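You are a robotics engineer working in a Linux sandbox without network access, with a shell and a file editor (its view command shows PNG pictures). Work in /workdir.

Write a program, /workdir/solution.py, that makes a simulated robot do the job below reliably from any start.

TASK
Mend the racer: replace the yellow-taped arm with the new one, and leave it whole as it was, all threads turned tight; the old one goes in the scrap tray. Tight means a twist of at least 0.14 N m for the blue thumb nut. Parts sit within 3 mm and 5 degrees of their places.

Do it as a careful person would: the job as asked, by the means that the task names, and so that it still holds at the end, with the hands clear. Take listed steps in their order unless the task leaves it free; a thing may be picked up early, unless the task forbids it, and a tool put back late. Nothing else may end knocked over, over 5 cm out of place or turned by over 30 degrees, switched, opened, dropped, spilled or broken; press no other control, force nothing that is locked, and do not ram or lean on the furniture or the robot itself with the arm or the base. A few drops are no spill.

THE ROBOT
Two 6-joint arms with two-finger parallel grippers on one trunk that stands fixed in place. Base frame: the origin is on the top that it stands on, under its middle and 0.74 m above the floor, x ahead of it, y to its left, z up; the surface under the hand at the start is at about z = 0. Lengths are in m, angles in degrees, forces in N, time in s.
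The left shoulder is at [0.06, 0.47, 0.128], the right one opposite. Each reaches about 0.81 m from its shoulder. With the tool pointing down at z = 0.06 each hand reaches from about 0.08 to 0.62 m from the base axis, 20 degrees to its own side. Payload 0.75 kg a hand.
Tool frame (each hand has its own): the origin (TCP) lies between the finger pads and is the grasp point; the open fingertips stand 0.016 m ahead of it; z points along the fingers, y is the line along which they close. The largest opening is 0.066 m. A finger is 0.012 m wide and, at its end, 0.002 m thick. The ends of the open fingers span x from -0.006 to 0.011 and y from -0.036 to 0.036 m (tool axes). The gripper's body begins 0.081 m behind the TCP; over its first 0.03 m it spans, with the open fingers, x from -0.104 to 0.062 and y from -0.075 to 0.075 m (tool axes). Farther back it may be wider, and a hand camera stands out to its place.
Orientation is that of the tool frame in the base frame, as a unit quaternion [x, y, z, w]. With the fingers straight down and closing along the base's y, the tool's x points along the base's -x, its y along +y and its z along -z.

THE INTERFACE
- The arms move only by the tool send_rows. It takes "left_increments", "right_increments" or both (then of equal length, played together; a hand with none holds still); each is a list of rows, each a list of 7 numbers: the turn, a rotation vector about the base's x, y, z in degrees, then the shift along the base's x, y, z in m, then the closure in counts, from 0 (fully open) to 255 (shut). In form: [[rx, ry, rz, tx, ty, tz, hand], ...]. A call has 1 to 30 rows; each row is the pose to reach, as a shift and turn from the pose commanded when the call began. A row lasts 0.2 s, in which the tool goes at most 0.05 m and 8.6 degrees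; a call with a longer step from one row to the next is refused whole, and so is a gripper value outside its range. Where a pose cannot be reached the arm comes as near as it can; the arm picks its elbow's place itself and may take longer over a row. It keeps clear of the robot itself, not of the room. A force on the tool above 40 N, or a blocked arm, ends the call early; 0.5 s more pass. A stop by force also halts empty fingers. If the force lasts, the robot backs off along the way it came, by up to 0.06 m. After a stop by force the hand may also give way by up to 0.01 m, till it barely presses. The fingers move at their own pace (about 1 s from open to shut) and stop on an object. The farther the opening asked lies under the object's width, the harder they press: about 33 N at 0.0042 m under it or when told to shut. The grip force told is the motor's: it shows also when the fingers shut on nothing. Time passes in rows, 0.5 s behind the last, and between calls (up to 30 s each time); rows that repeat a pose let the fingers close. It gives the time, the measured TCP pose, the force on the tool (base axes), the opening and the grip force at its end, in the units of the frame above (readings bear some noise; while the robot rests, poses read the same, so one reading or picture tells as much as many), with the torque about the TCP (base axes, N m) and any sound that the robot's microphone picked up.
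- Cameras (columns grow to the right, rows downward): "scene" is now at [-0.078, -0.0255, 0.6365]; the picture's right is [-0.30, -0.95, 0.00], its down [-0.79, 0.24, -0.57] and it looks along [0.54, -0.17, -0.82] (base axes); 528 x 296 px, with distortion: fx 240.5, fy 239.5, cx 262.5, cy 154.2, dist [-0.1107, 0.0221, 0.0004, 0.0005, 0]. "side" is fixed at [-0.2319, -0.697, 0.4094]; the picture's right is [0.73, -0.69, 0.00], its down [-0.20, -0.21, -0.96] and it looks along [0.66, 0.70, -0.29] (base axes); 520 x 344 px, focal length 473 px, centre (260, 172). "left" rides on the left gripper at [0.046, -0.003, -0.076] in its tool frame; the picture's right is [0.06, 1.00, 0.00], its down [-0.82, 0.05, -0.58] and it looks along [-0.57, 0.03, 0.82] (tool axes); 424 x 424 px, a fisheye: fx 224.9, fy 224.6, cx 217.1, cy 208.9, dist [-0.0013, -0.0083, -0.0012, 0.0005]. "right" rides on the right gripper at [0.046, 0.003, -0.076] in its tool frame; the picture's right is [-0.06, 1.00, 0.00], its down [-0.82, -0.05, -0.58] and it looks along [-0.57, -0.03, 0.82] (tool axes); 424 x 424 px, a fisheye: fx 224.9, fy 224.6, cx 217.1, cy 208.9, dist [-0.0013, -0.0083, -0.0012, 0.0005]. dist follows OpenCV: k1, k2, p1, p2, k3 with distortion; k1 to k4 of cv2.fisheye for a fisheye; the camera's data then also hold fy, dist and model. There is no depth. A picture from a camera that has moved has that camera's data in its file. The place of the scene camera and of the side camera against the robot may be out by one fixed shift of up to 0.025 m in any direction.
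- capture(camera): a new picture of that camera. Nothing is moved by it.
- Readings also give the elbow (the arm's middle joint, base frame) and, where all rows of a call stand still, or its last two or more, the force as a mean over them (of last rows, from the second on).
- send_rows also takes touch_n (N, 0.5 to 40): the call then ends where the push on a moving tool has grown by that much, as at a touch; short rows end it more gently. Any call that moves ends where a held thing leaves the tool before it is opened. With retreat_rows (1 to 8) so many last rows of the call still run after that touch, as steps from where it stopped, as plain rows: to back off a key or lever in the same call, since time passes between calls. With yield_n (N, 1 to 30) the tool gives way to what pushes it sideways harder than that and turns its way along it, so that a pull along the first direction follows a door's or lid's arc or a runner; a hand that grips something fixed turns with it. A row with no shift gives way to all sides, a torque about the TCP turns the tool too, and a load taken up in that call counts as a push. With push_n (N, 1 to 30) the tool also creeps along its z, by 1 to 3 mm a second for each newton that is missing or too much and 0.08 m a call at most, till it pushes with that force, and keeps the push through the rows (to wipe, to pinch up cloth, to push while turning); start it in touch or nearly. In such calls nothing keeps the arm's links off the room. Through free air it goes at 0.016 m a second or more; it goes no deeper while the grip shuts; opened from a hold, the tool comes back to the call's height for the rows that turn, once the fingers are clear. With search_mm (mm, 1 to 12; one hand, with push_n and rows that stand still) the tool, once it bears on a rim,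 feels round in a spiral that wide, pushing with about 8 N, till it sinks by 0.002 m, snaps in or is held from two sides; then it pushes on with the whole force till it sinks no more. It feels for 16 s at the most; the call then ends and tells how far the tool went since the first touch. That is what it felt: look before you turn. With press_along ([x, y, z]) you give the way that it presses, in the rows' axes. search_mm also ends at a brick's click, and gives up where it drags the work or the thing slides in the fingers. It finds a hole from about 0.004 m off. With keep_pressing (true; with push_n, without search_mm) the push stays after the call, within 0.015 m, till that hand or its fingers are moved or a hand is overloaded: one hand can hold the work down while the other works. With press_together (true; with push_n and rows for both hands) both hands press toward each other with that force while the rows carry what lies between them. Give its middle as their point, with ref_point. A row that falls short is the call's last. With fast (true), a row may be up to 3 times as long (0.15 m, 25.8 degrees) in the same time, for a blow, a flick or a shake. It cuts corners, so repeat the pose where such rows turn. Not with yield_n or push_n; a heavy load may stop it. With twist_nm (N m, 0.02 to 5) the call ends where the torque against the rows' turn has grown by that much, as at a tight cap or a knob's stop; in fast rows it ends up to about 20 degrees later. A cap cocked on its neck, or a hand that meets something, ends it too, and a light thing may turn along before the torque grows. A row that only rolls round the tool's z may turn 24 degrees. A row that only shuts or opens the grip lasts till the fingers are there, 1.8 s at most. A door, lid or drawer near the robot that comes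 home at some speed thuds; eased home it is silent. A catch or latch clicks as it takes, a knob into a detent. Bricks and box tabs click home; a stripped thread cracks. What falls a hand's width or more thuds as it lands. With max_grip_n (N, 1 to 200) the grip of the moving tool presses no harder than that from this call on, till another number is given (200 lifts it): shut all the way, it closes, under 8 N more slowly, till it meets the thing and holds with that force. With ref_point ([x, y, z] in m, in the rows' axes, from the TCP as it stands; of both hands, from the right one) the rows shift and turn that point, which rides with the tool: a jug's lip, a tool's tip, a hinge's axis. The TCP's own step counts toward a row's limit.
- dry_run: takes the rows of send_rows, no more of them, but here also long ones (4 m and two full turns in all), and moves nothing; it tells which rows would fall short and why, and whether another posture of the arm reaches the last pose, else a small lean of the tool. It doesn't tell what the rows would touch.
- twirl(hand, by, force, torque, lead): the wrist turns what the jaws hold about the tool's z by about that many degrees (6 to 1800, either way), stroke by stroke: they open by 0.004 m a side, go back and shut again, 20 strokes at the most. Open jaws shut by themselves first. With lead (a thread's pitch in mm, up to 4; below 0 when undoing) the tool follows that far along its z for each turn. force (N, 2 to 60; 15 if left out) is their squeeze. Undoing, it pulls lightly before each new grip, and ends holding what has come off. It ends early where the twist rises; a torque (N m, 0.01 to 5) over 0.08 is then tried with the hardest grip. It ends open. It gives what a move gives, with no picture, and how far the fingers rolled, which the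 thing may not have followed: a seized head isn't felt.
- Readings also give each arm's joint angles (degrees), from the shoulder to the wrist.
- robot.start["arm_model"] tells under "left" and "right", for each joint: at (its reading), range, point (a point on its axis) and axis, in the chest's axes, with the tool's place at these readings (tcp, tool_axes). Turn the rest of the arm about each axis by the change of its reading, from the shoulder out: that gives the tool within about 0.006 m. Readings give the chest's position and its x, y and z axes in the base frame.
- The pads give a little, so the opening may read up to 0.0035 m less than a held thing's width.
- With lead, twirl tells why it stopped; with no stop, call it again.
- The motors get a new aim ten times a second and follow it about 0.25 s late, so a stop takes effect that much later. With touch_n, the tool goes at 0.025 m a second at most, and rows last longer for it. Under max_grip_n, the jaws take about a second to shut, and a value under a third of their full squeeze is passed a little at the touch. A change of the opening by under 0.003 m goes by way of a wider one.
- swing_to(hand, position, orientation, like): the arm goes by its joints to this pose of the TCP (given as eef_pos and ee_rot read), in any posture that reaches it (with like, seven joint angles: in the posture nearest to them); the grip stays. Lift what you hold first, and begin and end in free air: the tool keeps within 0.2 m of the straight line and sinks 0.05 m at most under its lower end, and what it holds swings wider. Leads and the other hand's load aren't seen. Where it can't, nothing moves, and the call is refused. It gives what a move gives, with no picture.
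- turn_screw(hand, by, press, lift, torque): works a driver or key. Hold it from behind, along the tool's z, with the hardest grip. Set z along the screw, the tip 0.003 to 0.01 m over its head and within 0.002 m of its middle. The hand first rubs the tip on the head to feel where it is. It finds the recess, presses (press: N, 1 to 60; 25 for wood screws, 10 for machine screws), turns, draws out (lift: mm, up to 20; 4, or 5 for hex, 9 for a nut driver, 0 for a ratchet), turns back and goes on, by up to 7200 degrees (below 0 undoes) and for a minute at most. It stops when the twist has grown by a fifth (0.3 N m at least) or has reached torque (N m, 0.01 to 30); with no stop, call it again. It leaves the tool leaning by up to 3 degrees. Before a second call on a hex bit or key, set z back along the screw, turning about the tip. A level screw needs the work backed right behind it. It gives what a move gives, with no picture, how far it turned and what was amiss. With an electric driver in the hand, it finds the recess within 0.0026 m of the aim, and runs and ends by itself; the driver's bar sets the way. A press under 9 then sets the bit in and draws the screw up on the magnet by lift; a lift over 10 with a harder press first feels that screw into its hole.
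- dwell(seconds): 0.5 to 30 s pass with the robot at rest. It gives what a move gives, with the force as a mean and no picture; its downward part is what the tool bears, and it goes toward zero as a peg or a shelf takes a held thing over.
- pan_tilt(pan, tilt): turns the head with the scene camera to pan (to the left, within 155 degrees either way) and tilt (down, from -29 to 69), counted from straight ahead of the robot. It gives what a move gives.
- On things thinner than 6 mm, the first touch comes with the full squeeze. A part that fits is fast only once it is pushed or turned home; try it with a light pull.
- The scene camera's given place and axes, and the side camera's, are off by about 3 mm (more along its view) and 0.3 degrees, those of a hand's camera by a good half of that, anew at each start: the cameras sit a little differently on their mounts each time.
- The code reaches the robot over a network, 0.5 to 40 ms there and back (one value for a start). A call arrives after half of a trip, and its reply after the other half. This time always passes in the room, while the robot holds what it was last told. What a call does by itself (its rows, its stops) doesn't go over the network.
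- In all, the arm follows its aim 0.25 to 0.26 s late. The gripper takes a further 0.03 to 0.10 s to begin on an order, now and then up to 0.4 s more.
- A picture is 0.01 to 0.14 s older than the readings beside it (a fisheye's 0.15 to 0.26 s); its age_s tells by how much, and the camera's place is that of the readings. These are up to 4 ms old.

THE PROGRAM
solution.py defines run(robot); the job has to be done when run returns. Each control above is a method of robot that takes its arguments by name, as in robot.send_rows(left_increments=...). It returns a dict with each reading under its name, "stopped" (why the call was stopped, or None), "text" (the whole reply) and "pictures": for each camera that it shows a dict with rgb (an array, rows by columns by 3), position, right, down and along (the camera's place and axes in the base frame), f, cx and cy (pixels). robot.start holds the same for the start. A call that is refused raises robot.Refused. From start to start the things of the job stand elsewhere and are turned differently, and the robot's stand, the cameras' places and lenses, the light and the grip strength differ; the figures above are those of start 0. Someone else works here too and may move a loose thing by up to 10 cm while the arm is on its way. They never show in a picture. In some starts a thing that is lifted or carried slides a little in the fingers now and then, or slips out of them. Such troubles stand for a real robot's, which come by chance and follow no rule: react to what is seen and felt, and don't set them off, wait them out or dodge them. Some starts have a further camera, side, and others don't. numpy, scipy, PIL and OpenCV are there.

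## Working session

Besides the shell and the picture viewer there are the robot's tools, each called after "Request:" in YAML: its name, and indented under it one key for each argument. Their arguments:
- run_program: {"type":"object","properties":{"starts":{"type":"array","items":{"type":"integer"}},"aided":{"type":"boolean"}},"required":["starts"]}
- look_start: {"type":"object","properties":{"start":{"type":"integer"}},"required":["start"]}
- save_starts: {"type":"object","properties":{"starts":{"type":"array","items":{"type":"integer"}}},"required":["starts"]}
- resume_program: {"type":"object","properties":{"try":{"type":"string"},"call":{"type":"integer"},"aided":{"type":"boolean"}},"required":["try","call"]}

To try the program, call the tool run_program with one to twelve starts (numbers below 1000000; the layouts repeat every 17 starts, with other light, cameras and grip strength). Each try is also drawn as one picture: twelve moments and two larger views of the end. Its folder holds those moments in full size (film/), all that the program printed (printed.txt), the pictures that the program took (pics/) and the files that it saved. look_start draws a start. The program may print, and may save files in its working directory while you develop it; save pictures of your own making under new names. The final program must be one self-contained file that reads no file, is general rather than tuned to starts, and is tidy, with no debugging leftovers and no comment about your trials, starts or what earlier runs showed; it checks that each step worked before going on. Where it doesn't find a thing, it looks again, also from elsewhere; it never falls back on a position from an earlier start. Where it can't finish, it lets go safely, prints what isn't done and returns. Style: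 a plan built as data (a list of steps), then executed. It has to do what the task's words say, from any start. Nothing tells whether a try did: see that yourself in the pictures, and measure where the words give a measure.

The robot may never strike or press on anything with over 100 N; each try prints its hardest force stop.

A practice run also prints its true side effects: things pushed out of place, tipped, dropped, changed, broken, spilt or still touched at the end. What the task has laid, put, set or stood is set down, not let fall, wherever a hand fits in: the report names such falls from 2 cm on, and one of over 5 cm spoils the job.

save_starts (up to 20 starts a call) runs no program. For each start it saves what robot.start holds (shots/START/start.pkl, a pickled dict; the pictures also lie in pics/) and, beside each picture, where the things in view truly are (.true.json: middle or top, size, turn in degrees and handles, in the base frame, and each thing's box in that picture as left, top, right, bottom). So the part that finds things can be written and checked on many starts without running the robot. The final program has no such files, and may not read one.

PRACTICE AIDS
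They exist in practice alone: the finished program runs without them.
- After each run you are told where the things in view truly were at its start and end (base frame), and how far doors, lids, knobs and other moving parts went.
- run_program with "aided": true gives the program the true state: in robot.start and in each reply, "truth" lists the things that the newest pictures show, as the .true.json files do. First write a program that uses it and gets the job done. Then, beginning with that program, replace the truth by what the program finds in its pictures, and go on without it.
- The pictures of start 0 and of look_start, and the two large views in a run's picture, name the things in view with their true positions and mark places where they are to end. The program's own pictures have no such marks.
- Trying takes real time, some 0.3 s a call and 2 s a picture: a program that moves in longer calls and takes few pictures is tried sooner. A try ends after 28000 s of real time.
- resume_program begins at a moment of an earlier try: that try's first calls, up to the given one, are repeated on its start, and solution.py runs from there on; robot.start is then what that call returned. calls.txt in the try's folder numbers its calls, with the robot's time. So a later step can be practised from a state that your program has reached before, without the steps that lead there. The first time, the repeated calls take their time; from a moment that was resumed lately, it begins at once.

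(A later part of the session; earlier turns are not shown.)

```bash
cd /workdir && cat parts.py hand.py
```

```text
from geo import *

DOWN = np.diag([-1.0, 1.0, -1.0, 1.0])
TIP = 16.9
BOARD = 9.0
STUD = 44.0
MOTOR = 103.0
SLOTS = (45, 135, -135, -45)
GRIP = [("pose", float, (4, 4)), ("centre", float, 3), ("width", float), ("cost", float)]
SPARE = 120


def arm_solids(taped=False, at=np.eye(4)):
    motor = at @ shift(MOTOR)
    beam = np.array([(16, -8.3), (48, -8.2), (92, -6.35), (92, 6.35), (48, 8.2), (16, 8.3)])
    solids = [prism("dark", beam, 28.5, 34, at), prism("dark", disc(14.9), 28.5, 34, motor),
              prism("dark", disc(12), 34, 38.7, motor), prism("teal", disc(13.7), 38.7, 54, motor),
              prism("mixed", disc(2.5, 8), 54, 65, motor, False),
              Solid("orange", [(9, rect(99, 107.4, 20.4)), (28.5, rect(97.3, 108, 12))], at),
              prism("yellow", rect(28, 31.9, 9.7), 34, 34.1, at)]
    solids += [prism("copper", rect(5.5, 11.4, 4.5), 54, 54.1, motor @ turn("z", 60 * k)) for k in range(6)]
    if taped:
        solids += [prism("yellow", rect(51.4, 63.5, 16.3), 28.1, 35.6, at),
                   prism("mixed", rect(64.5, 82, 17), 34, 36, at, False)]
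    return solids


def canopy_solids():
    rings = [(37, rect(-61.8, 61.8, 44.4, 9.3))]
    for a in np.radians([0, 30, 60, 90]):
        d = 6.15 * (1 - np.cos(a))
        rings.append((64.05 - 6.15 * (1 - np.sin(a)), rect(d - 61, 61 - d, 42 - 2 * d, 9.3 - d)))
    return [Solid("orange", rings)] + [prism("dark", rect(x - 1.55, x + 1.55, 24.1), 64.05, 64.15)
                                       for x in (-28, -20, -12, 12, 20, 28)]


def plate_solids():
    return ([prism("silver", rect(-57.9, 57.9, 43.8, 6), 34.5, 36.6), prism("dark", rect(-14.85, 14.85, 29.8), 36.6, 48.6)]
            + [prism("rib", rect(x - 0.85, x + 0.85, 23.8), 48.6, 48.9) for x in range(-10, 11, 4)])


def nut_solids():
    faces = [prism(stuff, outline, z - 0.05, z + 0.05) for stuff, outline, z in (
        ("blue", disc(10.9), 49.95), ("blue", disc(10.9), 41.95), ("blue", disc(5.3, 12), 36.65),
        ("dark", disc(2.5, 12), 50.0), ("dark", disc(2.5, 12), 36.6))]
    return faces + [prism("knurl", disc(10.9), 42, 49.9), prism("knurl", disc(5.3, 12), 36.7, 41.9)]


def body_solids():
    return [prism("dark", rect(-84, 84, 44.2, 8.2), 25.1, 28.5), prism("dark", rect(-33, 33, 66.1, 5), 25.1, 28.5),
            prism("dark", rect(-50, 50, 36), 9, 25.1, traced=False),
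            prism("orange", rect(-82.6, -65.6, 23.2), 28.5, 48.2),
            prism("dark", disc(6.4, 12), -91.9, -82.6, shift(z=40.8) @ turn("y", 90)),
            prism("orange", rect(66.5, 81.5, 19.2), 28.5, 38.2),
            prism("dark", disc(4.4, 12), 0, 25, shift(78.7, 0, 35.6) @ turn("y", 58)),
            *[prism("mixed", disc(2.5, 8), 28.5, 58, shift(x), False) for x in (-STUD, STUD)]]


def finger_solids(gap, stuff="dark"):
    """Both fingers in the tool frame. As "mixed" they are a little larger, to mask what they hide."""
    more = 0.8 * (stuff == "mixed")
    solids = []
    for side in (1, -1):
        def section(x0, x1, thickness):
            y0, y1 = sorted([side * (gap / 2 - more), side * (gap / 2 + thickness + more)])
            return np.array([(x1 + more, y1), (x0 - more, y1), (x0 - more, y0), (x1 + more, y0)])
        solids += [Solid(stuff, [(-28, section(-9.65, 18.25, 16.2)), (TIP, section(-2, 8.05, 1.8))]),
                   Solid("mixed", [(-70, section(-30, 26, 70)), (-38, section(-14, 22, 70))], traced=False),
                   Solid("mixed", [(-40, section(-14, 22, 32)), (-26, section(-11, 20, 21))], traced=False)]
    return solids


def resting(solids, roll=0.0, pitch=0.0):
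    """The pose in which solids, turned so, lie on the board."""
    pose = turn("y", pitch) @ turn("x", roll)
    return shift(z=BOARD - min(carry(pose, s.corners)[:, 2].min() for s in solids)) @ pose


def tray_solids():
    def wall(out, length, yaw):
        return Solid("red", [(9, rect(out - 6, out - 3, length - 8)), (37, rect(out - 3, out, length - 6))], turn("z", yaw))

    return [prism("red", rect(-80, 80, 70), 9, 13), wall(85, 80, 0), wall(40, 170, 90), wall(85, 80, 180), wall(40, 170, 270)]


def surroundings(y=0.0, width=1600.0):
    """What the hands keep away from: the robot's mast and feet, the back wall, and the leaflet that stands around y."""
    return [prism("mixed", disc(55), 0, 700), *[prism("mixed", disc(85), 0, 160, shift(60, side)) for side in (-470, 470)],
            prism("mixed", rect(680, 900, 2000), 0, 700),
            Solid("mixed", [(0, rect(505, 800, width)), (280, rect(600, 800, width))], shift(y=y))]


@functools.cache
def gripper_points(gap):
    """Points on the fingers, the gripper's body and its camera, in the tool frame."""
    fingers = finger_solids(gap)
    bulk = [*fingers[2::3], prism("dark", rect(-23, 27, 156), -76, -52), prism("dark", rect(-110, 66, 160), -111, -76),
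            prism("dark", rect(25, 76, 50), -100, -64)]
    faces = [np.mgrid[-95:62:16, -64:65:16, -76:-75], np.mgrid[-6:24:16, -64:65:16, -52:-51]]
    return np.vstack([s.frame(3) for s in fingers[::3]] + [s.frame(12) for s in bulk] + [face.reshape(3, -1).T for face in faces])


def pinch(at, width, depth, cost=None, headings=(0, 180), inset=3.0):
    """The grips that close on the origin of a frame, along its y turned by each heading. Without a cost they are spare ones."""
    return [(at @ turn("z", h) @ turn("y", lean) @ DOWN @ shift(-inset, 0, depth - TIP), at[:3, 3], width,
             min(cost(h, lean), SPARE / 2) if cost else SPARE) for h in headings for lean in range(-180, 180, 10)]


class Part:
    """A thing on the bench. Its pose is kept against its base: a hand, the racer's body, or None for the bench.

    It rests in one of its lies (roll and pitch), and from each of its tips it sinks to upright. In the fingers it has
    some play. Its holes start onto their pins at the height entry, if they are within leeway of them. A nut's rise is
    how far above its seat it stands on its thread.
    """

    def __init__(self, name, solids, colour, lies=((0, 0),), tips=(), grips=(), play=None,
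                 seat=None, holes=None, entry=0.0, leeway=0.7):
        self.name, self.solids, self.colour, self.play = name, solids, colour, play
        self.seat, self.holes, self.entry, self.leeway = seat, holes, entry, leeway
        self.grips = np.array(list(grips), GRIP).view(np.recarray)
        self.grip = self.grips[0] if grips else None
        self.twofold = name in ("canopy", "plate")
        self.points = np.vstack([s.frame(8) for s in solids])
        self.centre = (self.points.min(0) + self.points.max(0)) / 2
        self.extent = np.ptp(self.points, axis=0)
        self.size = self.extent.max()
        self.small = self.size < 30
        self.rests = [resting(solids, *lie) for lie in lies]
        self.tips = [inv(self.sunk(pose)) @ pose for pose in (resting(solids, *tip) for tip in tips)]
        self.spins = [turn("z", a) for a in range(0, 180, 30 if self.small else 180)]
        self.base, self.local, self.sure, self.not_at, self.rise = None, None, False, [], 0.0

    @property
    def pose(self):
        return self.local if self.base is None else self.base.pose @ self.local

    @property
    def place(self):
        return carry(self.pose, self.centre)

    def leanings(self):
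        """Poses in which the part may lie on or against other things after a fall."""
        rolls = range(0, 181, 30) if self.twofold else range(-135, 181, 45)
        lies = self.rests if self.small else [resting(self.solids, roll) for roll in rolls]
        return ([shift(z=height) @ lie for height in (0, 24) for lie in lies]
                + [resting(self.solids, roll, pitch) for roll in rolls for pitch in (-25, 25) if not self.small])

    def lowest(self, pose):
        return carry(pose, self.points)[:, 2].min()

    def sunk(self, pose, share=1.0):
        """The pose after the part has sunk about its lowest point, this share of the way to upright."""
        points = carry(pose, self.points)
        return righted(pose, points[points[:, 2].argmin()], share)

    def put(self, pose, base):
        self.base, self.local = base, pose if base is None else inv(base.pose) @ pose


def make_parts():
    def upright(_, lean):
        return (lean / 4) ** 2

    def by_the_sides(heading, lean):
        return (lean / 4) ** 2 + 5 * (heading % 180 > 0)

    def root_in_view(heading, lean):
        return ((abs(heading) - 25) / 20) ** 2 + ((lean - 20) / 15) ** 2

    def lying(*place):
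        return shift(*place) @ turn("x", 90)

    ends = [(0, -75), (0, 75)]
    shell = dict(
        lies=[(0, 0), (90, 0), (180, 0)], tips=[(-42, 0), (42, 0), *ends], play=[2, 0.5, 3, 1, 2, 1], seat=np.eye(4),
        grips=pinch(shift(z=50), 43.5, 6.5, upright) + [g for x in (-38, 38) for g in pinch(shift(x, 0, 52), 43.5, 5)]
        + [g for x in (-35, 0, 35) for y in (-14, 14) for g in pinch(lying(x, y, 50.5), 27, 7)],
        holes=[(-STUD, 0, 52), (STUD, 0, 52)], entry=6, leeway=1.2)
    clamp = dict(
        lies=[(0, 0), (180, 0)], tips=ends, play=[2, 0.5, 3, 1, 2, 1], seat=np.eye(4),
        grips=pinch(shift(z=42.6), 29.8, 3.6, by_the_sides, (0, 90, 180, 270))
        + [g for x in (-30, 0, 30) for g in pinch(shift(x, 0, 35.5), 43.8, 6)],
        holes=[(-STUD, 0, 34.5), (STUD, 0, 34.5)], entry=24)
    arm = dict(
        lies=[(0, -13), (0, 0), (93, -4), (-93, -4)], play=[1, 0.5, 2, 1.5, 2, 2],
        grips=pinch(shift(MOTOR, 0, 46.5), 27.4, 6.5, root_in_view, range(-175, 180, 10))
        + [g for x, width in ((42, 16.4), (76, 14)) for g in pinch(shift(x, 0, 31.2), width, 5) + pinch(lying(x, 0, 31.2), 5.6, 5)],
        holes=[(23, 0, 28.5), (37, 0, 28.5)], entry=5, leeway=0.4)
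    nut = dict(
        lies=[(0, 0), (41, 0), (90, 0), (106, 0), (180, 0)], play=[0.25, 0.3, 3, 0.3, 0.3, 0.3],
        grips=pinch(shift(z=46), 22.2, 5.5, upright, range(0, 360, 30), 0.7)
        + [g for z, depth in ((41, 5), (48.5, 3.5)) for g in pinch(shift(z=z), 22.2, depth, None, range(0, 360, 15))]
        + pinch(lying(0, 0, 43.3), 13.4, 3),
        holes=[(0, 0, 36.6)], entry=22)
    parts = [Part("body", body_solids(), "orange"), Part("tray", tray_solids(), "red"),
             Part("canopy", canopy_solids(), "orange", **shell), Part("plate", plate_solids(), "silver", **clamp),
             Part("front nut", nut_solids(), "blue", seat=shift(-STUD), **nut),
             Part("rear nut", nut_solids(), "blue", seat=shift(STUD), **nut)]
    parts += [Part(name, arm_solids(taped=name == "old arm"), "teal", **arm)
              for name in ("old arm", "new arm", "arm 1", "arm 2", "arm 3")]
    return {part.name: part for part in parts}
from sight import *
from parts import *
from devh import trace  # DEV

FULL_GAP = 66.0
SLACK = np.array([0.27, 0.62, 0.44, 0.12, 0.12, 0.3])
SAG = np.array([0.0, -0.9, -0.55, 0.0, 0.0, 0.0])
CAMERA = {"right": step([46, 3, -76, -26.9, -28.5, 90.3]), "left": step([46, -2.4, -76, -28.04, -26.45, 83.6])}


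def pose_of(position, axes):
    T = shift(*(1000 * np.asarray(position, float)))
    T[:3, :3] = Rotation.from_matrix(np.transpose(axes)).as_matrix()
    return T


def error(goal, pose):
    """Shift and turn, along the base's axes, that lead from pose to goal."""
    return np.r_[goal[:3, 3] - pose[:3, 3], Rotation.from_matrix(goal[:3, :3] @ pose[:3, :3].T).as_rotvec(degrees=True)]


class Hand:
    """One arm with its gripper and camera. Poses are true ones: the readings with the joints' offsets added."""

    def __init__(self, robot, side):
        self.robot, self.side = robot, side
        model, self.used = robot.start["arm_model"][side], [0, 1, 3, 4, 5, 6]
        chest = np.array(robot.start["chest position"])
        self.at, self.limits = np.array(model["at"])[self.used], np.array(model["range"])[self.used]
        self.points = 1000 * (np.array(model["point"])[self.used] + chest)
        self.axes = unit(np.array(model["axis"])[self.used])
        self.home = pose_of(np.add(model["tcp"], chest), model["tool_axes"])
        self.offsets, self.sag, self.slack, self.mount = np.zeros(6), SAG.copy(), SLACK.copy(), CAMERA[side]
        self.sense = np.sign(self.axes[5] @ self.home[:3, 2])
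        self.stand, self.closure, self.calibrated, self.astray, self.sounds = np.eye(4), 0.0, False, False, []
        self.resting = shift(230, 0.85 * self.points[0, 1], 250) @ DOWN
        self.note(robot.start)
        self.aim = self.read
        self.find_mount(robot.start["pictures"].get(side) or self.picture())

    def find_mount(self, picture):
        """Places the camera on the gripper by where it sees the fingers."""
        fit = View(picture, self.mount).fit(finger_solids(self.gap), np.eye(4), [], [1, 1, 1, 0.15, 0.15, 0.15], stages=WIDE)
        if fit.share > 0.5:
            self.mount = inv(fit.pose) @ self.mount

    def forward(self, q):
        """The tool's pose at these joint angles, and its change per degree of each joint."""
        T, axes, points = np.eye(4), [], []
        turns = Rotation.from_rotvec(self.axes * (q - self.at)[:, None], degrees=True).as_matrix()
        for R, point, axis in zip(turns, self.points, self.axes):
            axes.append(T[:3, :3] @ axis)
            points.append(carry(T, point))
            joint = shift(*(point - R @ point))
            joint[:3, :3] = R
            T = T @ joint
        T = T @ self.home
        return T, np.vstack([np.radians(np.cross(axes, T[:3, 3] - np.array(points))).T, np.transpose(axes)])

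    def inverse(self, goal, q):
        q = np.array(q, float)
        for _ in range(40):
            pose, jacobian = self.forward(q)
            change = np.linalg.solve(jacobian.T @ jacobian + 1e-3 * np.eye(6), jacobian.T @ error(goal, pose))
            q += change * min(1, 20 / (abs(change).max() + 1e-9))
            if abs(change).max() < 1e-3:
                break
        return q

    def posture(self, goal):
        """The joint readings that bring the tool to the goal, elbow up and wrist bent; None if it is out of reach."""
        goal = inv(self.stand) @ goal
        way = goal[:2, 3] - self.points[0, :2]
        q = np.array([np.degrees(np.arctan2(way[1], way[0])) * np.sign(self.axes[0, 2]), 15, 90, 0, 75, 0])
        q[5] = unstep(inv(self.forward(q)[0]) @ goal)[5] * self.sense
        q = self.inverse(goal, q)
        reached = abs(error(goal, self.forward(q)[0])).max() < 0.1
        q = (q - self.offsets + 180) % 360 - 180
        margin = np.array([5, 5, 18, 5, 5, 8])
        return q if reached and q[4] > 20 and np.all((q > self.limits[:, 0] + margin) & (q < self.limits[:, 1] - margin)) else None

    def needed(self, goal):
        q = self.posture(goal)
        if q is None:
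            raise Trouble("a pose is out of reach")
        return q

    def effort(self, goals):
        """For many poses at once: the share of its full length that the arm needs, and the last joint's roll."""
        shoulder, elbow, wrist = self.points[[1, 2, 4]]
        goals = inv(self.stand) @ goals
        way = (goals @ np.r_[carry(inv(self.home), wrist), 1])[..., :3] - shoulder
        stretch = np.linalg.norm(way, axis=-1) / np.linalg.norm([elbow - shoulder, wrist - elbow], axis=1).sum()
        bend = np.sqrt(np.maximum(1 - stretch**2, 0))[..., None]
        forearm = stretch[..., None] * unit(way) + bend * unit(np.cross(way, np.cross(way, (0, 0, 1))))
        along = [(forearm * goals[..., :3, k]).sum(-1) for k in (0, 1)]
        return stretch, np.degrees(np.arctan2(along[1], -along[0]))

    def sweep(self, end):
        """Poses that the tool passes when its joints go evenly to these readings."""
        return [self.forward(q + self.offsets)[0] for q in np.linspace(self.q, end, 13)]

    def note(self, reply):
        self.reply = reply
        self.sounds += [reply["heard"]] if reply.get("heard") else []
        self.read = pose_of(reply[self.side + "_eef_pos"], Rotation.from_quat(reply[self.side + "_ee_rot"]).as_matrix().T)
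        self.q = self.inverse(self.read, np.array(reply[self.side + "_joint angles"])[self.used])
        self.gap, self.twist = 1000 * reply[self.side + "_finger_gap"], reply[self.side + "_moment"][2]

    @property
    def pose(self):
        return self.stand @ self.forward(self.q + self.offsets)[0]

    @property
    def wrist(self):
        """How far the last joint has rolled the tool about its z."""
        return self.sense * self.q[5]

    def swing(self, goal):
        """Goes by the joints through free air; afterwards the commanded pose is known exactly."""
        q = self.needed(goal)
        aim = self.forward(q + SAG)[0]
        self.note(self.robot.swing_to(
            hand=self.side, position=(aim[:3, 3] / 1000).tolist(), like=np.insert(q, 2, 0).tolist(),
            orientation=Rotation.from_matrix(aim[:3, :3]).as_quat().tolist()))
        self.aim, self.sag, self.astray = aim, SAG.copy(), False

    def regain(self):
        """A stop leaves the commanded pose known only roughly. In free air, a swing on the spot mends that."""
        if self.astray:
            with contextlib.suppress(Trouble, self.robot.Refused):
                self.swing(self.pose)
                trace(f"regained {self.inverse(self.aim, self.q) - self.q}")  # DEV

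    def send(self, aims, **options):
        """Commands these poses, one a row. Tells whether all rows were played."""
        rows = [error(aim, self.aim) for aim in aims]
        rows = [[*map(float, r[3:]), *map(float, r[:3] / 1000), self.closure] for r in rows]
        self.note(self.robot.send_rows(**{self.side + "_increments": rows}, **options))
        short = "out of reach" in self.reply["text"]
        stopped = short or bool(self.reply["stopped"])
        self.aim, self.astray = self.forward(self.q + self.sag)[0] if stopped else aims[-1], self.astray or stopped
        if short:
            raise Trouble("the arm fell short")
        return not stopped

    def move(self, goal, pace=25.0, learn=True, **options):
        """Goes straight to the goal, pace mm a row, leading each joint by its friction, and comes to rest."""
        end = self.needed(goal)
        here, goal, q0, span = inv(self.stand) @ self.pose, inv(self.stand) @ goal, self.q, end - self.q
        sweep = self.sweep(end)
        swept = (len(sweep) - 1) * max(np.linalg.norm(error(a, b)[3:]) for a, b in zip(sweep, sweep[1:]))
        n = int(max(np.linalg.norm(goal[:3, 3] - here[:3, 3]) / pace, swept / 6.5, abs(span[:5]).max() / 5)) + 1
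        path, far = [q0], abs(span[:5]).max() > 9
        for f in (np.r_[1:n, n - 0.4, n - 0.12, n] if far else np.arange(1, n + 1)) / n:
            pose = self.forward(q0 + f * span + self.offsets)[0]
            pose[:3, 3] = here[:3, 3] + f * (goal[:3, 3] - here[:3, 3])
            path.append(self.inverse(pose, q0 + f * span + self.offsets) - self.offsets)
        ways = np.clip(np.diff(path, axis=0) / 0.08, -1, 1)
        aims = [self.forward(q + self.sag + self.slack * way)[0] for q, way in zip(path[1:], ways)]
        aims += [aims[-1]] * 2 + [self.forward(end + self.sag)[0]] * 4
        for k in range(0, len(aims), 30):
            if not self.send(aims[k:k + 30], **options):
                return False
        if far:
            self.sag = (self.sag + SAG) / 2
        elif learn:
            miss = np.clip(end - self.q, -0.6, 0.6)
            self.sag += 0.45 * miss
            self.slack = np.clip(self.slack + 0.08 * miss * ways[-1] * (end[2] > 55), 0.3 * SLACK, 2 * SLACK)
        return True

    def nudge(self, change):
        """Turns some joints a little. The others keep their aim, so that friction holds them exactly where they are."""
        end, way = self.q + change, np.clip(change / 0.05, -1, 1)
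        aim = np.where(change == 0, self.inverse(self.aim, self.q), end + self.sag)
        rows = [aim + self.slack * way - change * left for left in np.linspace(1, 0, int(abs(change).max() / 0.5) + 2)[1:]]
        done = self.send([self.forward(q)[0] for q in rows + rows[-1:] * 2 + [aim] * 4])
        self.sag[3:] += 0.3 * np.clip(end - self.q, -0.4, 0.4)[3:] * abs(way[3:])
        return done

    def roll(self, degrees, pace=23.0, **options):
        """Turns the last joint alone, and lets it come to rest."""
        n = int(abs(degrees) / pace) + 1
        return self.send([self.aim @ turn("z", degrees * min(k / n, 1)) for k in range(1, n + 3)], **options)

    def roll_to(self, goal):
        """Rolls to a goal on nearly the same axis. A long roll shakes the joints free of their friction and shows their sag."""
        end = self.needed(goal)
        degrees = self.sense * (end - self.q)[5]
        self.send([self.forward(np.r_[(end + self.sag)[:5], self.inverse(self.aim, self.q)[5]])[0]])
        if self.roll(degrees) and abs(degrees) > 150:
            self.sag[:5] += 0.5 * np.clip(end - self.q, -0.6, 0.6)[:5]

    def set_gap(self, gap, **options):
        self.closure = float(np.clip(255 * (1 - gap / FULL_GAP), 0, 255))
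        self.send([self.aim], **options)

    def picture(self):
        return self.robot.capture(camera=self.side)["pictures"][self.side]

    def look(self):
        return View(self.picture(), self.pose @ self.mount, [(finger_solids(self.gap, "mixed"), self.pose)])


class Trouble(Exception):
    """A step did not work."""
```

```bash
cd /workdir && sed -n 1,450p job.py
```

```text
from hand import *
import devh  # DEV

HEADROOM = 76.0
STEEPEST = 58.0
BACK = 42.0
PITCH = 0.8
THREAD = 4.8
STROKE = 320.0
GENTLE = 10
SQUEEZE = 18
FIRM = 26
HARDEST = 200
TIGHT = 0.14
CELL = 5.0
GRID = np.moveaxis(np.mgrid[120:520:CELL, -560:560:CELL, BOARD:BOARD + 1], 0, -1)[:, :, 0]


def cells_of(points):
    return tuple(np.clip(np.round((points - GRID[0, 0])[:, :2] / CELL).astype(int), 0, np.array(GRID.shape[:2]) - 1).T)


class Job:
    def __init__(self, robot):
        self.hands = [Hand(robot, side) for side in ("right", "left")]
        self.hand, self.parts = self.hands[0], make_parts()
        self.body, self.around = self.parts["body"], surroundings()
        self.bare, self.planned, self.shunned = np.zeros(GRID.shape[:2], bool), [], []

    # Seeing

    def scene(self, *without):
        return [(p.solids, p.pose) for p in self.parts.values() if p.local is not None and p not in without]

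    def arms(self):
        return [part for part in self.parts.values() if part.base is self.body and part.colour == "teal"]

    def racer(self):
        """The racer with what now sits on it, as one part."""
        seated = [s.moved(p.local) for p in self.parts.values() if p.base is self.body for s in p.solids]
        racer = Part("racer", self.body.solids + seated, "orange")
        racer.put(self.body.pose, None)
        return racer

    def locate(self, view, arms):
        """Brings the racer's pose up to date from its body and these arms; tells whether it was seen well."""
        pose, others = self.body.pose, self.scene(self.body, *arms)
        solids = self.body.solids + [solid.moved(arm.local) for arm in arms for solid in arm.solids]
        fit = view.fit(solids, pose, others, [2, 2, 0.5, 0.2, 0.2, 1], stages=NEAR if arms else NEAR[2:], prior=level(pose))
        trace("body", fit, pose)  # DEV
        enough = 90 if arms else 50
        if fit.share < 0.55 and fit.count > 1.5 * enough * fit.share:
            starts = [shift(x, y) @ level(pose) for x, y in ((0, 0), (-8, -8), (-8, 8), (8, -8), (8, 8))]
            wider = max((view.fit(solids, start, others, [8, 8, 0.5, 0.2, 0.2, 4], stages=WIDE) for start in starts),
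                        key=lambda fit: fit.share)
            trace("wider", wider, pose)  # DEV
            self.body.sure = wider.share > 0.35
            fit = wider if wider.share > fit.share + 0.1 else fit
        seen = fit.share > 0.55 and fit.count > enough
        if seen:
            self.body.put(fit.pose, None)
            self.body.sure = True
        return seen

    def look(self):
        view = self.hand.look()
        self.locate(view, self.arms())
        if not self.load():
            self.note_ground(view)
        return view

    def inspect(self):
        """Looks down on the racer and measures how each part sits on it."""
        self.open(FULL_GAP)
        for yaw in (35, -35, 100):
            view = self.look_at(self.body.place, 105, yaw)
            if view is not None and self.locate(view, []):
                break
            racer = self.racer()
            if fit := self.spot(self.look_at(racer.place, 200, yaw), racer, racer.place, 130):
                self.body.put(facing(fit.pose, racer.pose), None)
        else:
            raise Trouble("the racer is not seen well")
        for part in self.parts.values():
            if part.base is self.body and not part.small:
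                part.sure |= self.track(view, part, [1.5, 1.5, 0.3, 0.3, 0.3, 1.5])
                trace(f"  sits {part.name} {unstep(inv(part.seat) @ part.local)}")  # DEV

    def seated(self, part):
        """Whether the part sits at its place on the racer."""
        if part.base is not self.body:
            return False
        off = inv(part.seat) @ part.local
        return np.linalg.norm(carry(off, part.centre) - part.centre) < 2.5 and np.linalg.norm(unstep(off)[3:]) < 3.5

    def track(self, view, part, spread=None):
        """Refits a part near its known pose; tells whether it was seen there. A nut's size says little of its distance."""
        if spread is None and part.base is self.body:
            spread = [0.1, 0.1, 2, 0.1, 0.1, 0.1] if part.small else [1.5, 1.5, 1, 1, 1, 2]
        elif spread is None:
            spread = [4, 4, 0.3, 1, 1, 1] if part.small else [4, 4, 4, 3, 3, 5]
        fit = view.fit(part.solids, part.pose, self.scene(part), spread, stages=WIDE)
        trace(part.name, fit, part.pose, part=part)  # DEV
        seen = fit.share > 0.5 and fit.count > 12
        if seen:
            part.put(fit.pose, part.base)
        return seen

    def note_ground(self, view):
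        """Marks which of the board's points in sight are bare."""
        points = GRID.reshape(-1, 3)
        uv, rays = view.pixels(points), unit(points - view.eye[:3, 3])
        seen = np.flatnonzero(view.lens.sees(uv) & (rays[:, 2] < -0.6))
        seen = seen[np.isinf(view.cast(self.scene(), uv[seen])[0])]
        u, v = np.round(uv[seen]).astype(int).T
        self.bare.flat[seen] = (view.tints()[STUFF["ground"]] & ~view.glare)[v, u]

    def spot(self, view, part, near, radius=np.inf, hint=None):
        """The best fit of a part in the picture, within a radius around a place, or None. A hint makes the search thorough."""
        def weigh(pose, score):
            fit = view.fit(part.solids, pose, others, [8, 8, 10, 10, 10, 10], stages=WIDE)
            place, points = carry(fit.pose, part.centre), carry(fit.pose, part.points)
            sunk = max(-min(points[:, 2].min(), self.clearance(points, part, limit=0) if others else 0), 0)
            fit.score = score
            fit.merit = fit.weight * (0.5 + score) * (1 if tilt(fit.pose) < 25 else 0.8) / (1 + (sunk / 15) ** 2)
            if fit.share > 0.55 and fit.count > (6 if part.small else 20) and all(np.linalg.norm(place - p) > 15 for p in part.not_at):
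                fits.append(fit)

        def search(rests, radius, count):
            def allowed(places):
                inside = (places[:, 0] > 30) & (places[:, 0] < (550 if part.colour in ("teal", "blue") else 470))
                return inside & (np.linalg.norm(places[:, :2] - near[:2], axis=1) < radius)

            guesses = view.guesses(part.solids, part.colour, rests, others, allowed, count)
            for score, pose in guesses + [(score, hint) for score, _ in guesses[:1] if hint is not None]:
                weigh(pose, score)

        def best():
            return max(fits, key=lambda fit: fit.merit, default=None)

        if view is None:
            return None
        others, fits = self.scene(part) if part.name in self.parts else [], []
        search(part.rests, radius, 4)
        if len(part.grips) and (hint is not None or not fits or best().share < 0.8):
            search(part.leanings(), min(radius, 170), 16)
            if fit := not part.small and best():
                ridge = part.points[carry(fit.pose, part.points * (0, 1, 1))[:, 2].argmax()]
                for pivot, rolls in ((part.centre, (-30, -15, 15, 30, 90, 180, 270)), (ridge, (-120, -90, -60, -30, 30, 60, 90, 120))):
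                    for roll in rolls:
                        weigh(fit.pose @ shift(*pivot) @ turn("x", roll) @ shift(*-pivot), fit.score)
        trace(f"spot {part.name} {len(fits)}", best(), best() and best().pose, part=best() and part)  # DEV
        return best()

    def look_at(self, place, distance, yaw=0.0, lean=0.0):
        """Looks at a place on the bench from above, leaning out from the shoulder as far as reach demands."""
        outward = place[:2] - self.hand.points[0, :2]
        spot = shift(*place[:2], BOARD) @ turn("z", np.degrees(np.arctan2(outward[1], outward[0])))
        for out in (0, 10, 20, -12, 30, 40, 50):
            for more in (0, -40, 40):
                goal = spot @ turn("y", -out) @ turn("z", yaw + more) @ turn("y", lean) @ DOWN @ shift(-20, 0, -distance)
                if self.can_stand(self.hand, goal, FULL_GAP, 10):
                    self.travel(goal)
                    return self.look() if self.hand.calibrated and self.body.local is not None else self.hand.look()
        return None

    def hand_for(self, place):
        """The working hand, unless the place is too far for it to look at."""
        return min(self.hands, key=lambda hand: max(np.linalg.norm(place[:2] - hand.points[0, :2]), 810) - (hand is self.hand))

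    def gauge(self, nut):
        """Tells from two slanting looks how a nut lies and where; returns whether it was seen."""
        views = (self.look_at(nut.place, 85, yaw, -25) for yaw in (-60, 60, 0, 130, -130))
        views = list(itertools.islice((view for view in views if view and view.shows(nut.place, self.scene(nut))), 2))
        lies = [turn("z", yaw) @ rest for rest in nut.rests for yaw in range(0, 360, 30 if 5 < tilt(rest) < 175 else 360)]
        trials = [[view.fit(nut.solids, shift(*(nut.place - carry(lie, nut.centre))) @ lie, self.scene(nut),
                            [6, 6, 3, 0.3, 0.3, 10], stages=WIDE) for view in views] for lie in lies]
        merits = [sum(fit.weight for fit in fits) for fits in trials]
        lie, fits = lies[np.argmax(merits)], trials[np.argmax(merits)]
        if len(fits) < 2 or min(fit.share for fit in fits) < 0.5:
            return False
        ways = [unit(carry(fit.pose, nut.centre) - view.eye[:3, 3]) for fit, view in zip(fits, views)]
        across = [np.eye(3) - np.outer(way, way) for way in ways]
        place = np.linalg.solve(sum(across), sum(a @ view.eye[:3, 3] for a, view in zip(across, views)))
        pose = shift(*(place - carry(lie, nut.centre))) @ lie
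        above = min((nut.lowest(pose) - floor for floor in (0, BOARD)), key=abs)
        nut.put(shift(z=-above * (abs(above) < 4)) @ pose, None)
        trace(f"gauge {above:.1f} {np.round(sorted(merits)[-2:], 2)} {devh.err(nut, nut.pose)}")  # DEV
        return True

    def confirm(self, part, pose, yaw):
        """Looks closely where a part seems to lie, in doubt from more sides. Returns the fit that all looks bear out, or None."""
        place, views, poses = carry(pose, part.centre), [], []
        self.use(self.hand_for(place))
        for more in (0, 80, -80):
            view = self.look_at(place, 85 + part.size / 3, yaw + more)
            fit = self.spot(view, part, place, 110, pose)
            if not fit:
                continue
            if fit.share > 0.65 and part.small or fit.share > 0.8 and fit.count > 100 and not views:
                return fit
            views.append(view)
            poses.append(fit.pose)
            trials = [[view.fit(part.solids, p, self.scene(part), [2] * 6) for view in views] for p in poses]
            fits = max(trials, key=lambda fits: sum(fit.weight for fit in fits))
            trace(f"confirm {[[(round(f.share, 2), int(f.count)) for f in fits] for fits in trials]}".replace("np.float64", ""))  # DEV
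            if sum(fit.share > 0.65 and fit.count > 30 for fit in fits) > 1:
                return max(fits, key=lambda fit: fit.count)
        return None

    def find(self, part, last):
        """Searches for a part, from where it should be outward, and makes sure of it from close by."""
        before = None if part.local is None else part.pose
        part.base, part.local, part.sure = None, before, False
        places = sorted((np.array([x, y, last[2]]) for x in (170, 330, 440) for y in range(-520, 450, 190)),
                        key=lambda place: np.linalg.norm(place - last))
        for place, yaw in [(last, -40), (last, 70), (last, 160)] + [(place, -20) for place in places]:
            self.use(self.hand_for(place))
            self.open(FULL_GAP)
            fit = self.spot(self.look_at(place, 200, yaw), part, last)
            if fit := fit and self.confirm(part, fit.pose, yaw + 40):
                part.local = facing(fit.pose, before) if part.twofold else fit.pose
                part.sure = not part.small or self.gauge(part)
                if part.sure:
                    return
                part.local = before
        part.not_at.clear()
        raise Trouble(f"the {part.name} is nowhere to be seen")

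    # Getting to know the racer and the arms

    def find_racer(self, body):
        """Finds the racer and its taped arm, and learns the working arm's offsets on it."""
        for hand in self.hands[::-1]:
            hand.swing(hand.resting)
        whole = Part("racer", body_solids() + canopy_solids() + [s for a in SLOTS for s in arm_solids(at=turn("z", a))], "orange")
        for place in np.array([(310, -130), (310, 0), (310, -280)]):
            fit = self.spot(self.look_at(place, 220, -50), whole, place)
            if fit and fit.count > 120:
                break
        else:
            raise Trouble("the racer is nowhere to be seen")
        whole.put(fit.pose, None)
        self.calibrate(whole)
        view = self.hand.look()
        tape = view.tints()[STUFF["yellow"]].astype(np.float32)
        marks = view.pixels(np.array([carry(whole.pose @ turn("z", a), (57.5, 0, 35.6)) for a in SLOTS]))
        yellow = [cv2.getRectSubPix(tape, (7, 7), tuple(uv)).mean() for uv in marks.tolist()]
        trace(f"tape {yellow}")  # DEV
        if max(yellow) < 0.2:
            raise Trouble("no arm shows yellow tape")
        body.local, body.sure = whole.pose, True
        self.around = surroundings(body.place[1], 620)
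        for name, slot in zip(("arm 1", "arm 2", "arm 3", "old arm"), np.array(SLOTS)[np.argsort(yellow)]):
            self.parts[name].seat = turn("z", slot)
        self.parts["new arm"].seat = self.parts["old arm"].seat
        for part in self.parts.values():
            if part.seat is not None and part.name != "new arm":
                part.base, part.local, part.sure = body, part.seat, True

    def calibrate(self, racer):
        """Finds the joints' offsets that make the racer stand level and at one place from all sides."""
        hand, sights, mount = self.hand, [], self.hand.mount
        hand.stand, hand.offsets = np.eye(4), np.zeros(6)
        known = None if self.body.local is None else racer.pose
        for distance, yaw, lean in ((150, -50, 0), (120, 50, 15), (100, 130, 0), (95, -10, -10), (135, -90, 10), (170, 0, 0)):
            view = self.look_at(racer.place, distance, yaw, lean)
            if view is None:
                continue
            fits = [view.fit(racer.solids, racer.pose, [], [10, 10, 10, 4, 4, 4], stages=WIDE)]
            if not sights:
                fits.append(self.spot(view, racer, racer.place, 90) or fits[0])
                fits += [view.fit(racer.solids, fit.pose @ turn("z", 180), [], [3] * 6) for fit in fits]
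            fit = max(fits, key=lambda fit: fit.share * fit.count * (known is None or fit.pose[:3, 0] @ known[:3, 0] > 0))
            trace(f"cal {[round(float(f.share), 2) for f in fits]}", fit, racer.pose)  # DEV
            if fit.share < 0.55:
                continue
            sights.append((hand.q, inv(view.eye) @ fit.pose))

            def misfit(x):
                pose = shift(*x[12:15]) @ turn("z", x[15])
                seen = [error(pose, hand.forward(q + x[:6])[0] @ step(x[6:12]) @ mount @ sight) for q, sight in sights]
                return np.r_[(seen / np.repeat([0.4, 0.15], 3)).ravel(), x[:6] / 2.5, x[6:12] / np.repeat([0.3, 0.2], 3), x[14]]

            solved = least_squares(misfit, np.r_[np.zeros(12), fit.pose[:3, 3], heading(fit.pose)])
            x = solved.x
            trace(f"  x {x} cost {solved.cost:.1f}")  # DEV
            hand.offsets, hand.mount = x[:6], step(x[6:12]) @ mount
            racer.local = shift(*x[12:15]) @ turn("z", x[15])
            if len(sights) == 5:
                break
        if len(sights) < 3:
            raise Trouble("the racer is not seen well enough")
        hand.stand = shift(z=-racer.pose[2, 3]) if known is None else known @ inv(racer.pose)
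        racer.local, hand.calibrated = hand.stand @ racer.pose, True

    def use(self, hand):
        """Lets this hand work and sends the other one aside."""
        if hand is not self.hand:
            self.go_home()
            self.hand = hand
        if not hand.calibrated:
            self.calibrate(self.racer())

    def go_home(self):
        self.travel(self.hand.resting)

    # Planning

    def clearance(self, points, *without, limit=25.0):
        """The least distance of the points from the surroundings and the parts, limit at the most."""
        distances = [solid.distance(points, limit) for solid in self.around]
        for part in self.parts.values():
            if part.local is not None and part not in without:
                local = carry(inv(part.pose), points)
                local = local[(abs(local - part.centre) < part.extent / 2 + limit).all(1)]
                distances += [solid.distance(local, limit) for solid in part.solids if len(local)]
        return min(distances)

    def can_stand(self, hand, pose, gap, margin, *without):
        points = carry(pose, gripper_points(gap))
        return self.clearance(points, *without, limit=margin) >= margin and hand.posture(pose) is not None

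    def headroom(self):
        """The height at which the hand and its load pass over all that is on the bench."""
        tops = [carry(p.pose, p.points)[:, 2].max() for p in self.parts.values() if p.sure and p.base is None]
        return max(HEADROOM, max(tops, default=0) + 10)

    def can_serve(self, hand, part, pose, grip, held=False, room=8, margin=0.5):
        """Whether the hand can hold the part so at this pose, open by this room, and lift it from there."""
        tool, low, gap = pose @ grip.pose, part.lowest(pose), grip.width + room
        points = gripper_points(gap)
        placed = carry(tool, points)
        floor = np.where(self.bare[cells_of(placed)], BOARD, min(low, BOARD)) if low < BOARD - 4 else min(low, BOARD)
        return (placed[:, 2] - floor - 3 * (points[:, 2] < -30)).min() > 1 \
            and (held or min(s.distance(carry(grip.pose, points), 5) for s in part.solids) > 0.8) \
            and self.can_stand(hand, tool, gap, margin, part) \
            and self.can_stand(hand, shift(z=max(HEADROOM - low, 0) + 5) @ tool, gap, 0.5, part) \
            and self.can_stand(hand, tool @ shift(z=-BACK), gap, 0.5, part)

    def route(self, part, start, goals, fussy, margin=2):
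        """The best hand, grip and goal to take a part from start to one of the goals (the earlier, the better).

        With no start, the part is in the fingers and stays so. A fussy route ends with the grip that suits the part best.
        """
        held, grips = start is None, part.grips
        if held:
            cost = (grips.cost + (apart(grips.pose, inv(part.local)) / 6) ** 2).min() / 3
            start, grips = part.pose, np.rec.array([(inv(part.local), part.grip.centre, part.grip.width, cost)], GRIP)
        grips = grips[(tilt(start @ grips.pose @ DOWN) < STEEPEST) & (grips.cost < (4 if fussy else np.inf))]
        goals = np.reshape(goals, (-1, 4, 4))
        to, by = np.nonzero(goals[:, 2, :3] @ grips.pose[:, :3, 2].T < -np.cos(np.radians(STEEPEST)))
        picks, puts = start @ grips.pose[by], goals[to] @ grips.pose[by]
        cost = grips.cost[by] * (1 if fussy else 0.1) + sum((tilt(poses @ DOWN) / 25) ** 2 for poses in (picks, puts)) + 0.03 * to
        for pose in self.shunned:
            cost += 2 * (apart(picks, pose, 80) < 20) + 2 * (apart(puts, pose, 80) < 20)
        hands, totals = [self.hand] if held else self.hands, []
        for hand in hands:
            stretches, rolls = zip(*(hand.effort(shift(z=20) @ poses) for poses in (picks, puts)))
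            total = cost + abs(rolls[1] - rolls[0]) / 60
            total += sum((np.maximum(s - 0.86, 0) / (0.04 if fussy else 0.07)) ** 2 for s in stretches)
            total += sum(np.maximum(abs(roll) - 145, 0) / 5 for roll in rolls)
            total += 2 * (hand is not self.hand) + 2 * (not hand.calibrated)
            totals.append(np.where((held | (stretches[0] < 1)) & (stretches[1] < 1), total, np.inf))
        loose = dict(room=5, margin=margin) if part.base is None else {}
        order, chances = np.argsort(totals, axis=None)[:np.isfinite(totals).sum()], {}
        for h, pair in zip(*np.divmod(order, len(to))):
            g, k = to[pair], by[pair]
            if (h, k) not in chances:
                chances[h, k] = len(goals) if held else 12 * self.can_serve(hands[h], part, start, grips[k], **loose)
            if chances[h, k] > 0 and self.can_serve(hands[h], part, goals[g], grips[k], held):
                return hands[h], grips[k], goals[g]
            chances[h, k] -= 1
        return None

    def free_poses(self, part, rest, yaws, near, count=120):
        """Poses in which the part lies on bare board with room around it, the nearest first."""
        bare = cv2.morphologyEx(np.uint8(self.bare), cv2.MORPH_CLOSE, np.ones((3, 3)))
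        room = cv2.distanceTransform(np.pad(bare, 1), cv2.DIST_L2, 3)[1:-1, 1:-1] * CELL
        cells = GRID[::4, ::4][room[::4, ::4] > 15]
        poses = []
        for least, most in ((32, np.inf), (20, 32), (10, 20)):
            for cell in cells[np.argsort(np.linalg.norm(cells - near, axis=1))]:
                for yaw in yaws if len(poses) < count else ():
                    pose = turn("z", yaw) @ rest
                    pose = shift(*(cell - carry(pose, part.centre))[:2]) @ pose
                    points = carry(pose, part.points)
                    edge = 2.5 * room[cells_of(points)].min()
                    if edge > least and least <= min(edge, self.clearance(points, part, limit=32)) < most:
                        poses.append(pose)
        return poses

    def parking(self, part):
        """Where the part can be laid aside, close to the racer."""
        return self.free_poses(part, part.rests[0], heading(part.pose) + np.array([0, 90, -90]), self.body.place)

    # Moving

    def load(self):
        return [part for part in self.parts.values() if part.base is self.hand]

    def holds(self, part):
        return self.hand.gap > max(part.grip.width - 7, 0.8)

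    def go(self, goal, pace=25.0, **options):
        if not self.hand.move(goal, pace, **options):
            raise Trouble(f"a move was stopped: {self.hand.reply['stopped']}")

    def raised(self, pose, dip):
        """The pose at travelling height, drawn in toward the shoulder as far as reach demands."""
        pose = shift(z=max(0, self.headroom() - dip - pose[2, 3])) @ pose
        inward = unit(self.hand.points[0, :2] - pose[:2, 3])
        poses = (shift(*(k * inward)) @ pose for k in range(0, 120, 8))
        return next((p for p in poses if self.hand.posture(p) is not None), pose)

    def travel(self, goal):
        """Goes to the goal over everything that stands on the bench."""
        hand, here = self.hand, self.hand.pose
        if np.abs(error(goal, here) * [1, 1, 0, 1, 1, 1]).max() > 12:
            points = np.vstack([gripper_points(round(hand.gap))] + [carry(part.local, part.points) for part in self.load()])
            dip = min((points @ pose[2, :3]).min() for pose in hand.sweep(hand.needed(goal)))
            here, over = self.raised(here, dip), self.raised(goal, dip)
            if here[2, 3] > hand.pose[2, 3] + 3:
                self.go(here, 15)
            roll = hand.sense * hand.needed(over)[5] - hand.wrist
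            if abs(roll) > 50 and tilt(here @ DOWN) < (3 if self.load() else 12):
                hand.roll(roll)
            if over[2, 3] > goal[2, 3] + 3:
                self.go(over)
        self.go(goal)

    def settle(self, goal, within=1.0, pace=10.0):
        """Goes to the goal and corrects till the readings are within so many mm of it."""
        for attempt in range(8):
            off = error(goal, self.hand.pose)
            if np.linalg.norm(off * [1, 1, 0.6, 0.7, 0.7, 0.7]) < within * max(1, 0.6 + attempt / 5):
                return
            if attempt > 1 and off[2] < -2.5 and self.hand.reply[self.hand.side + "_force"][2] > 6:
                self.hand.sag = SAG.copy()
                raise Trouble("the hand has come down on something")
            self.go(goal, pace)

    def open(self, gap):
        for part in self.load():
            part.put(part.pose, None)
        if abs(self.hand.gap - gap) > 2:
            self.hand.set_gap(min(gap, FULL_GAP))

    def shut(self, part, force=SQUEEZE):
        self.hand.set_gap(0, max_grip_n=force)
```

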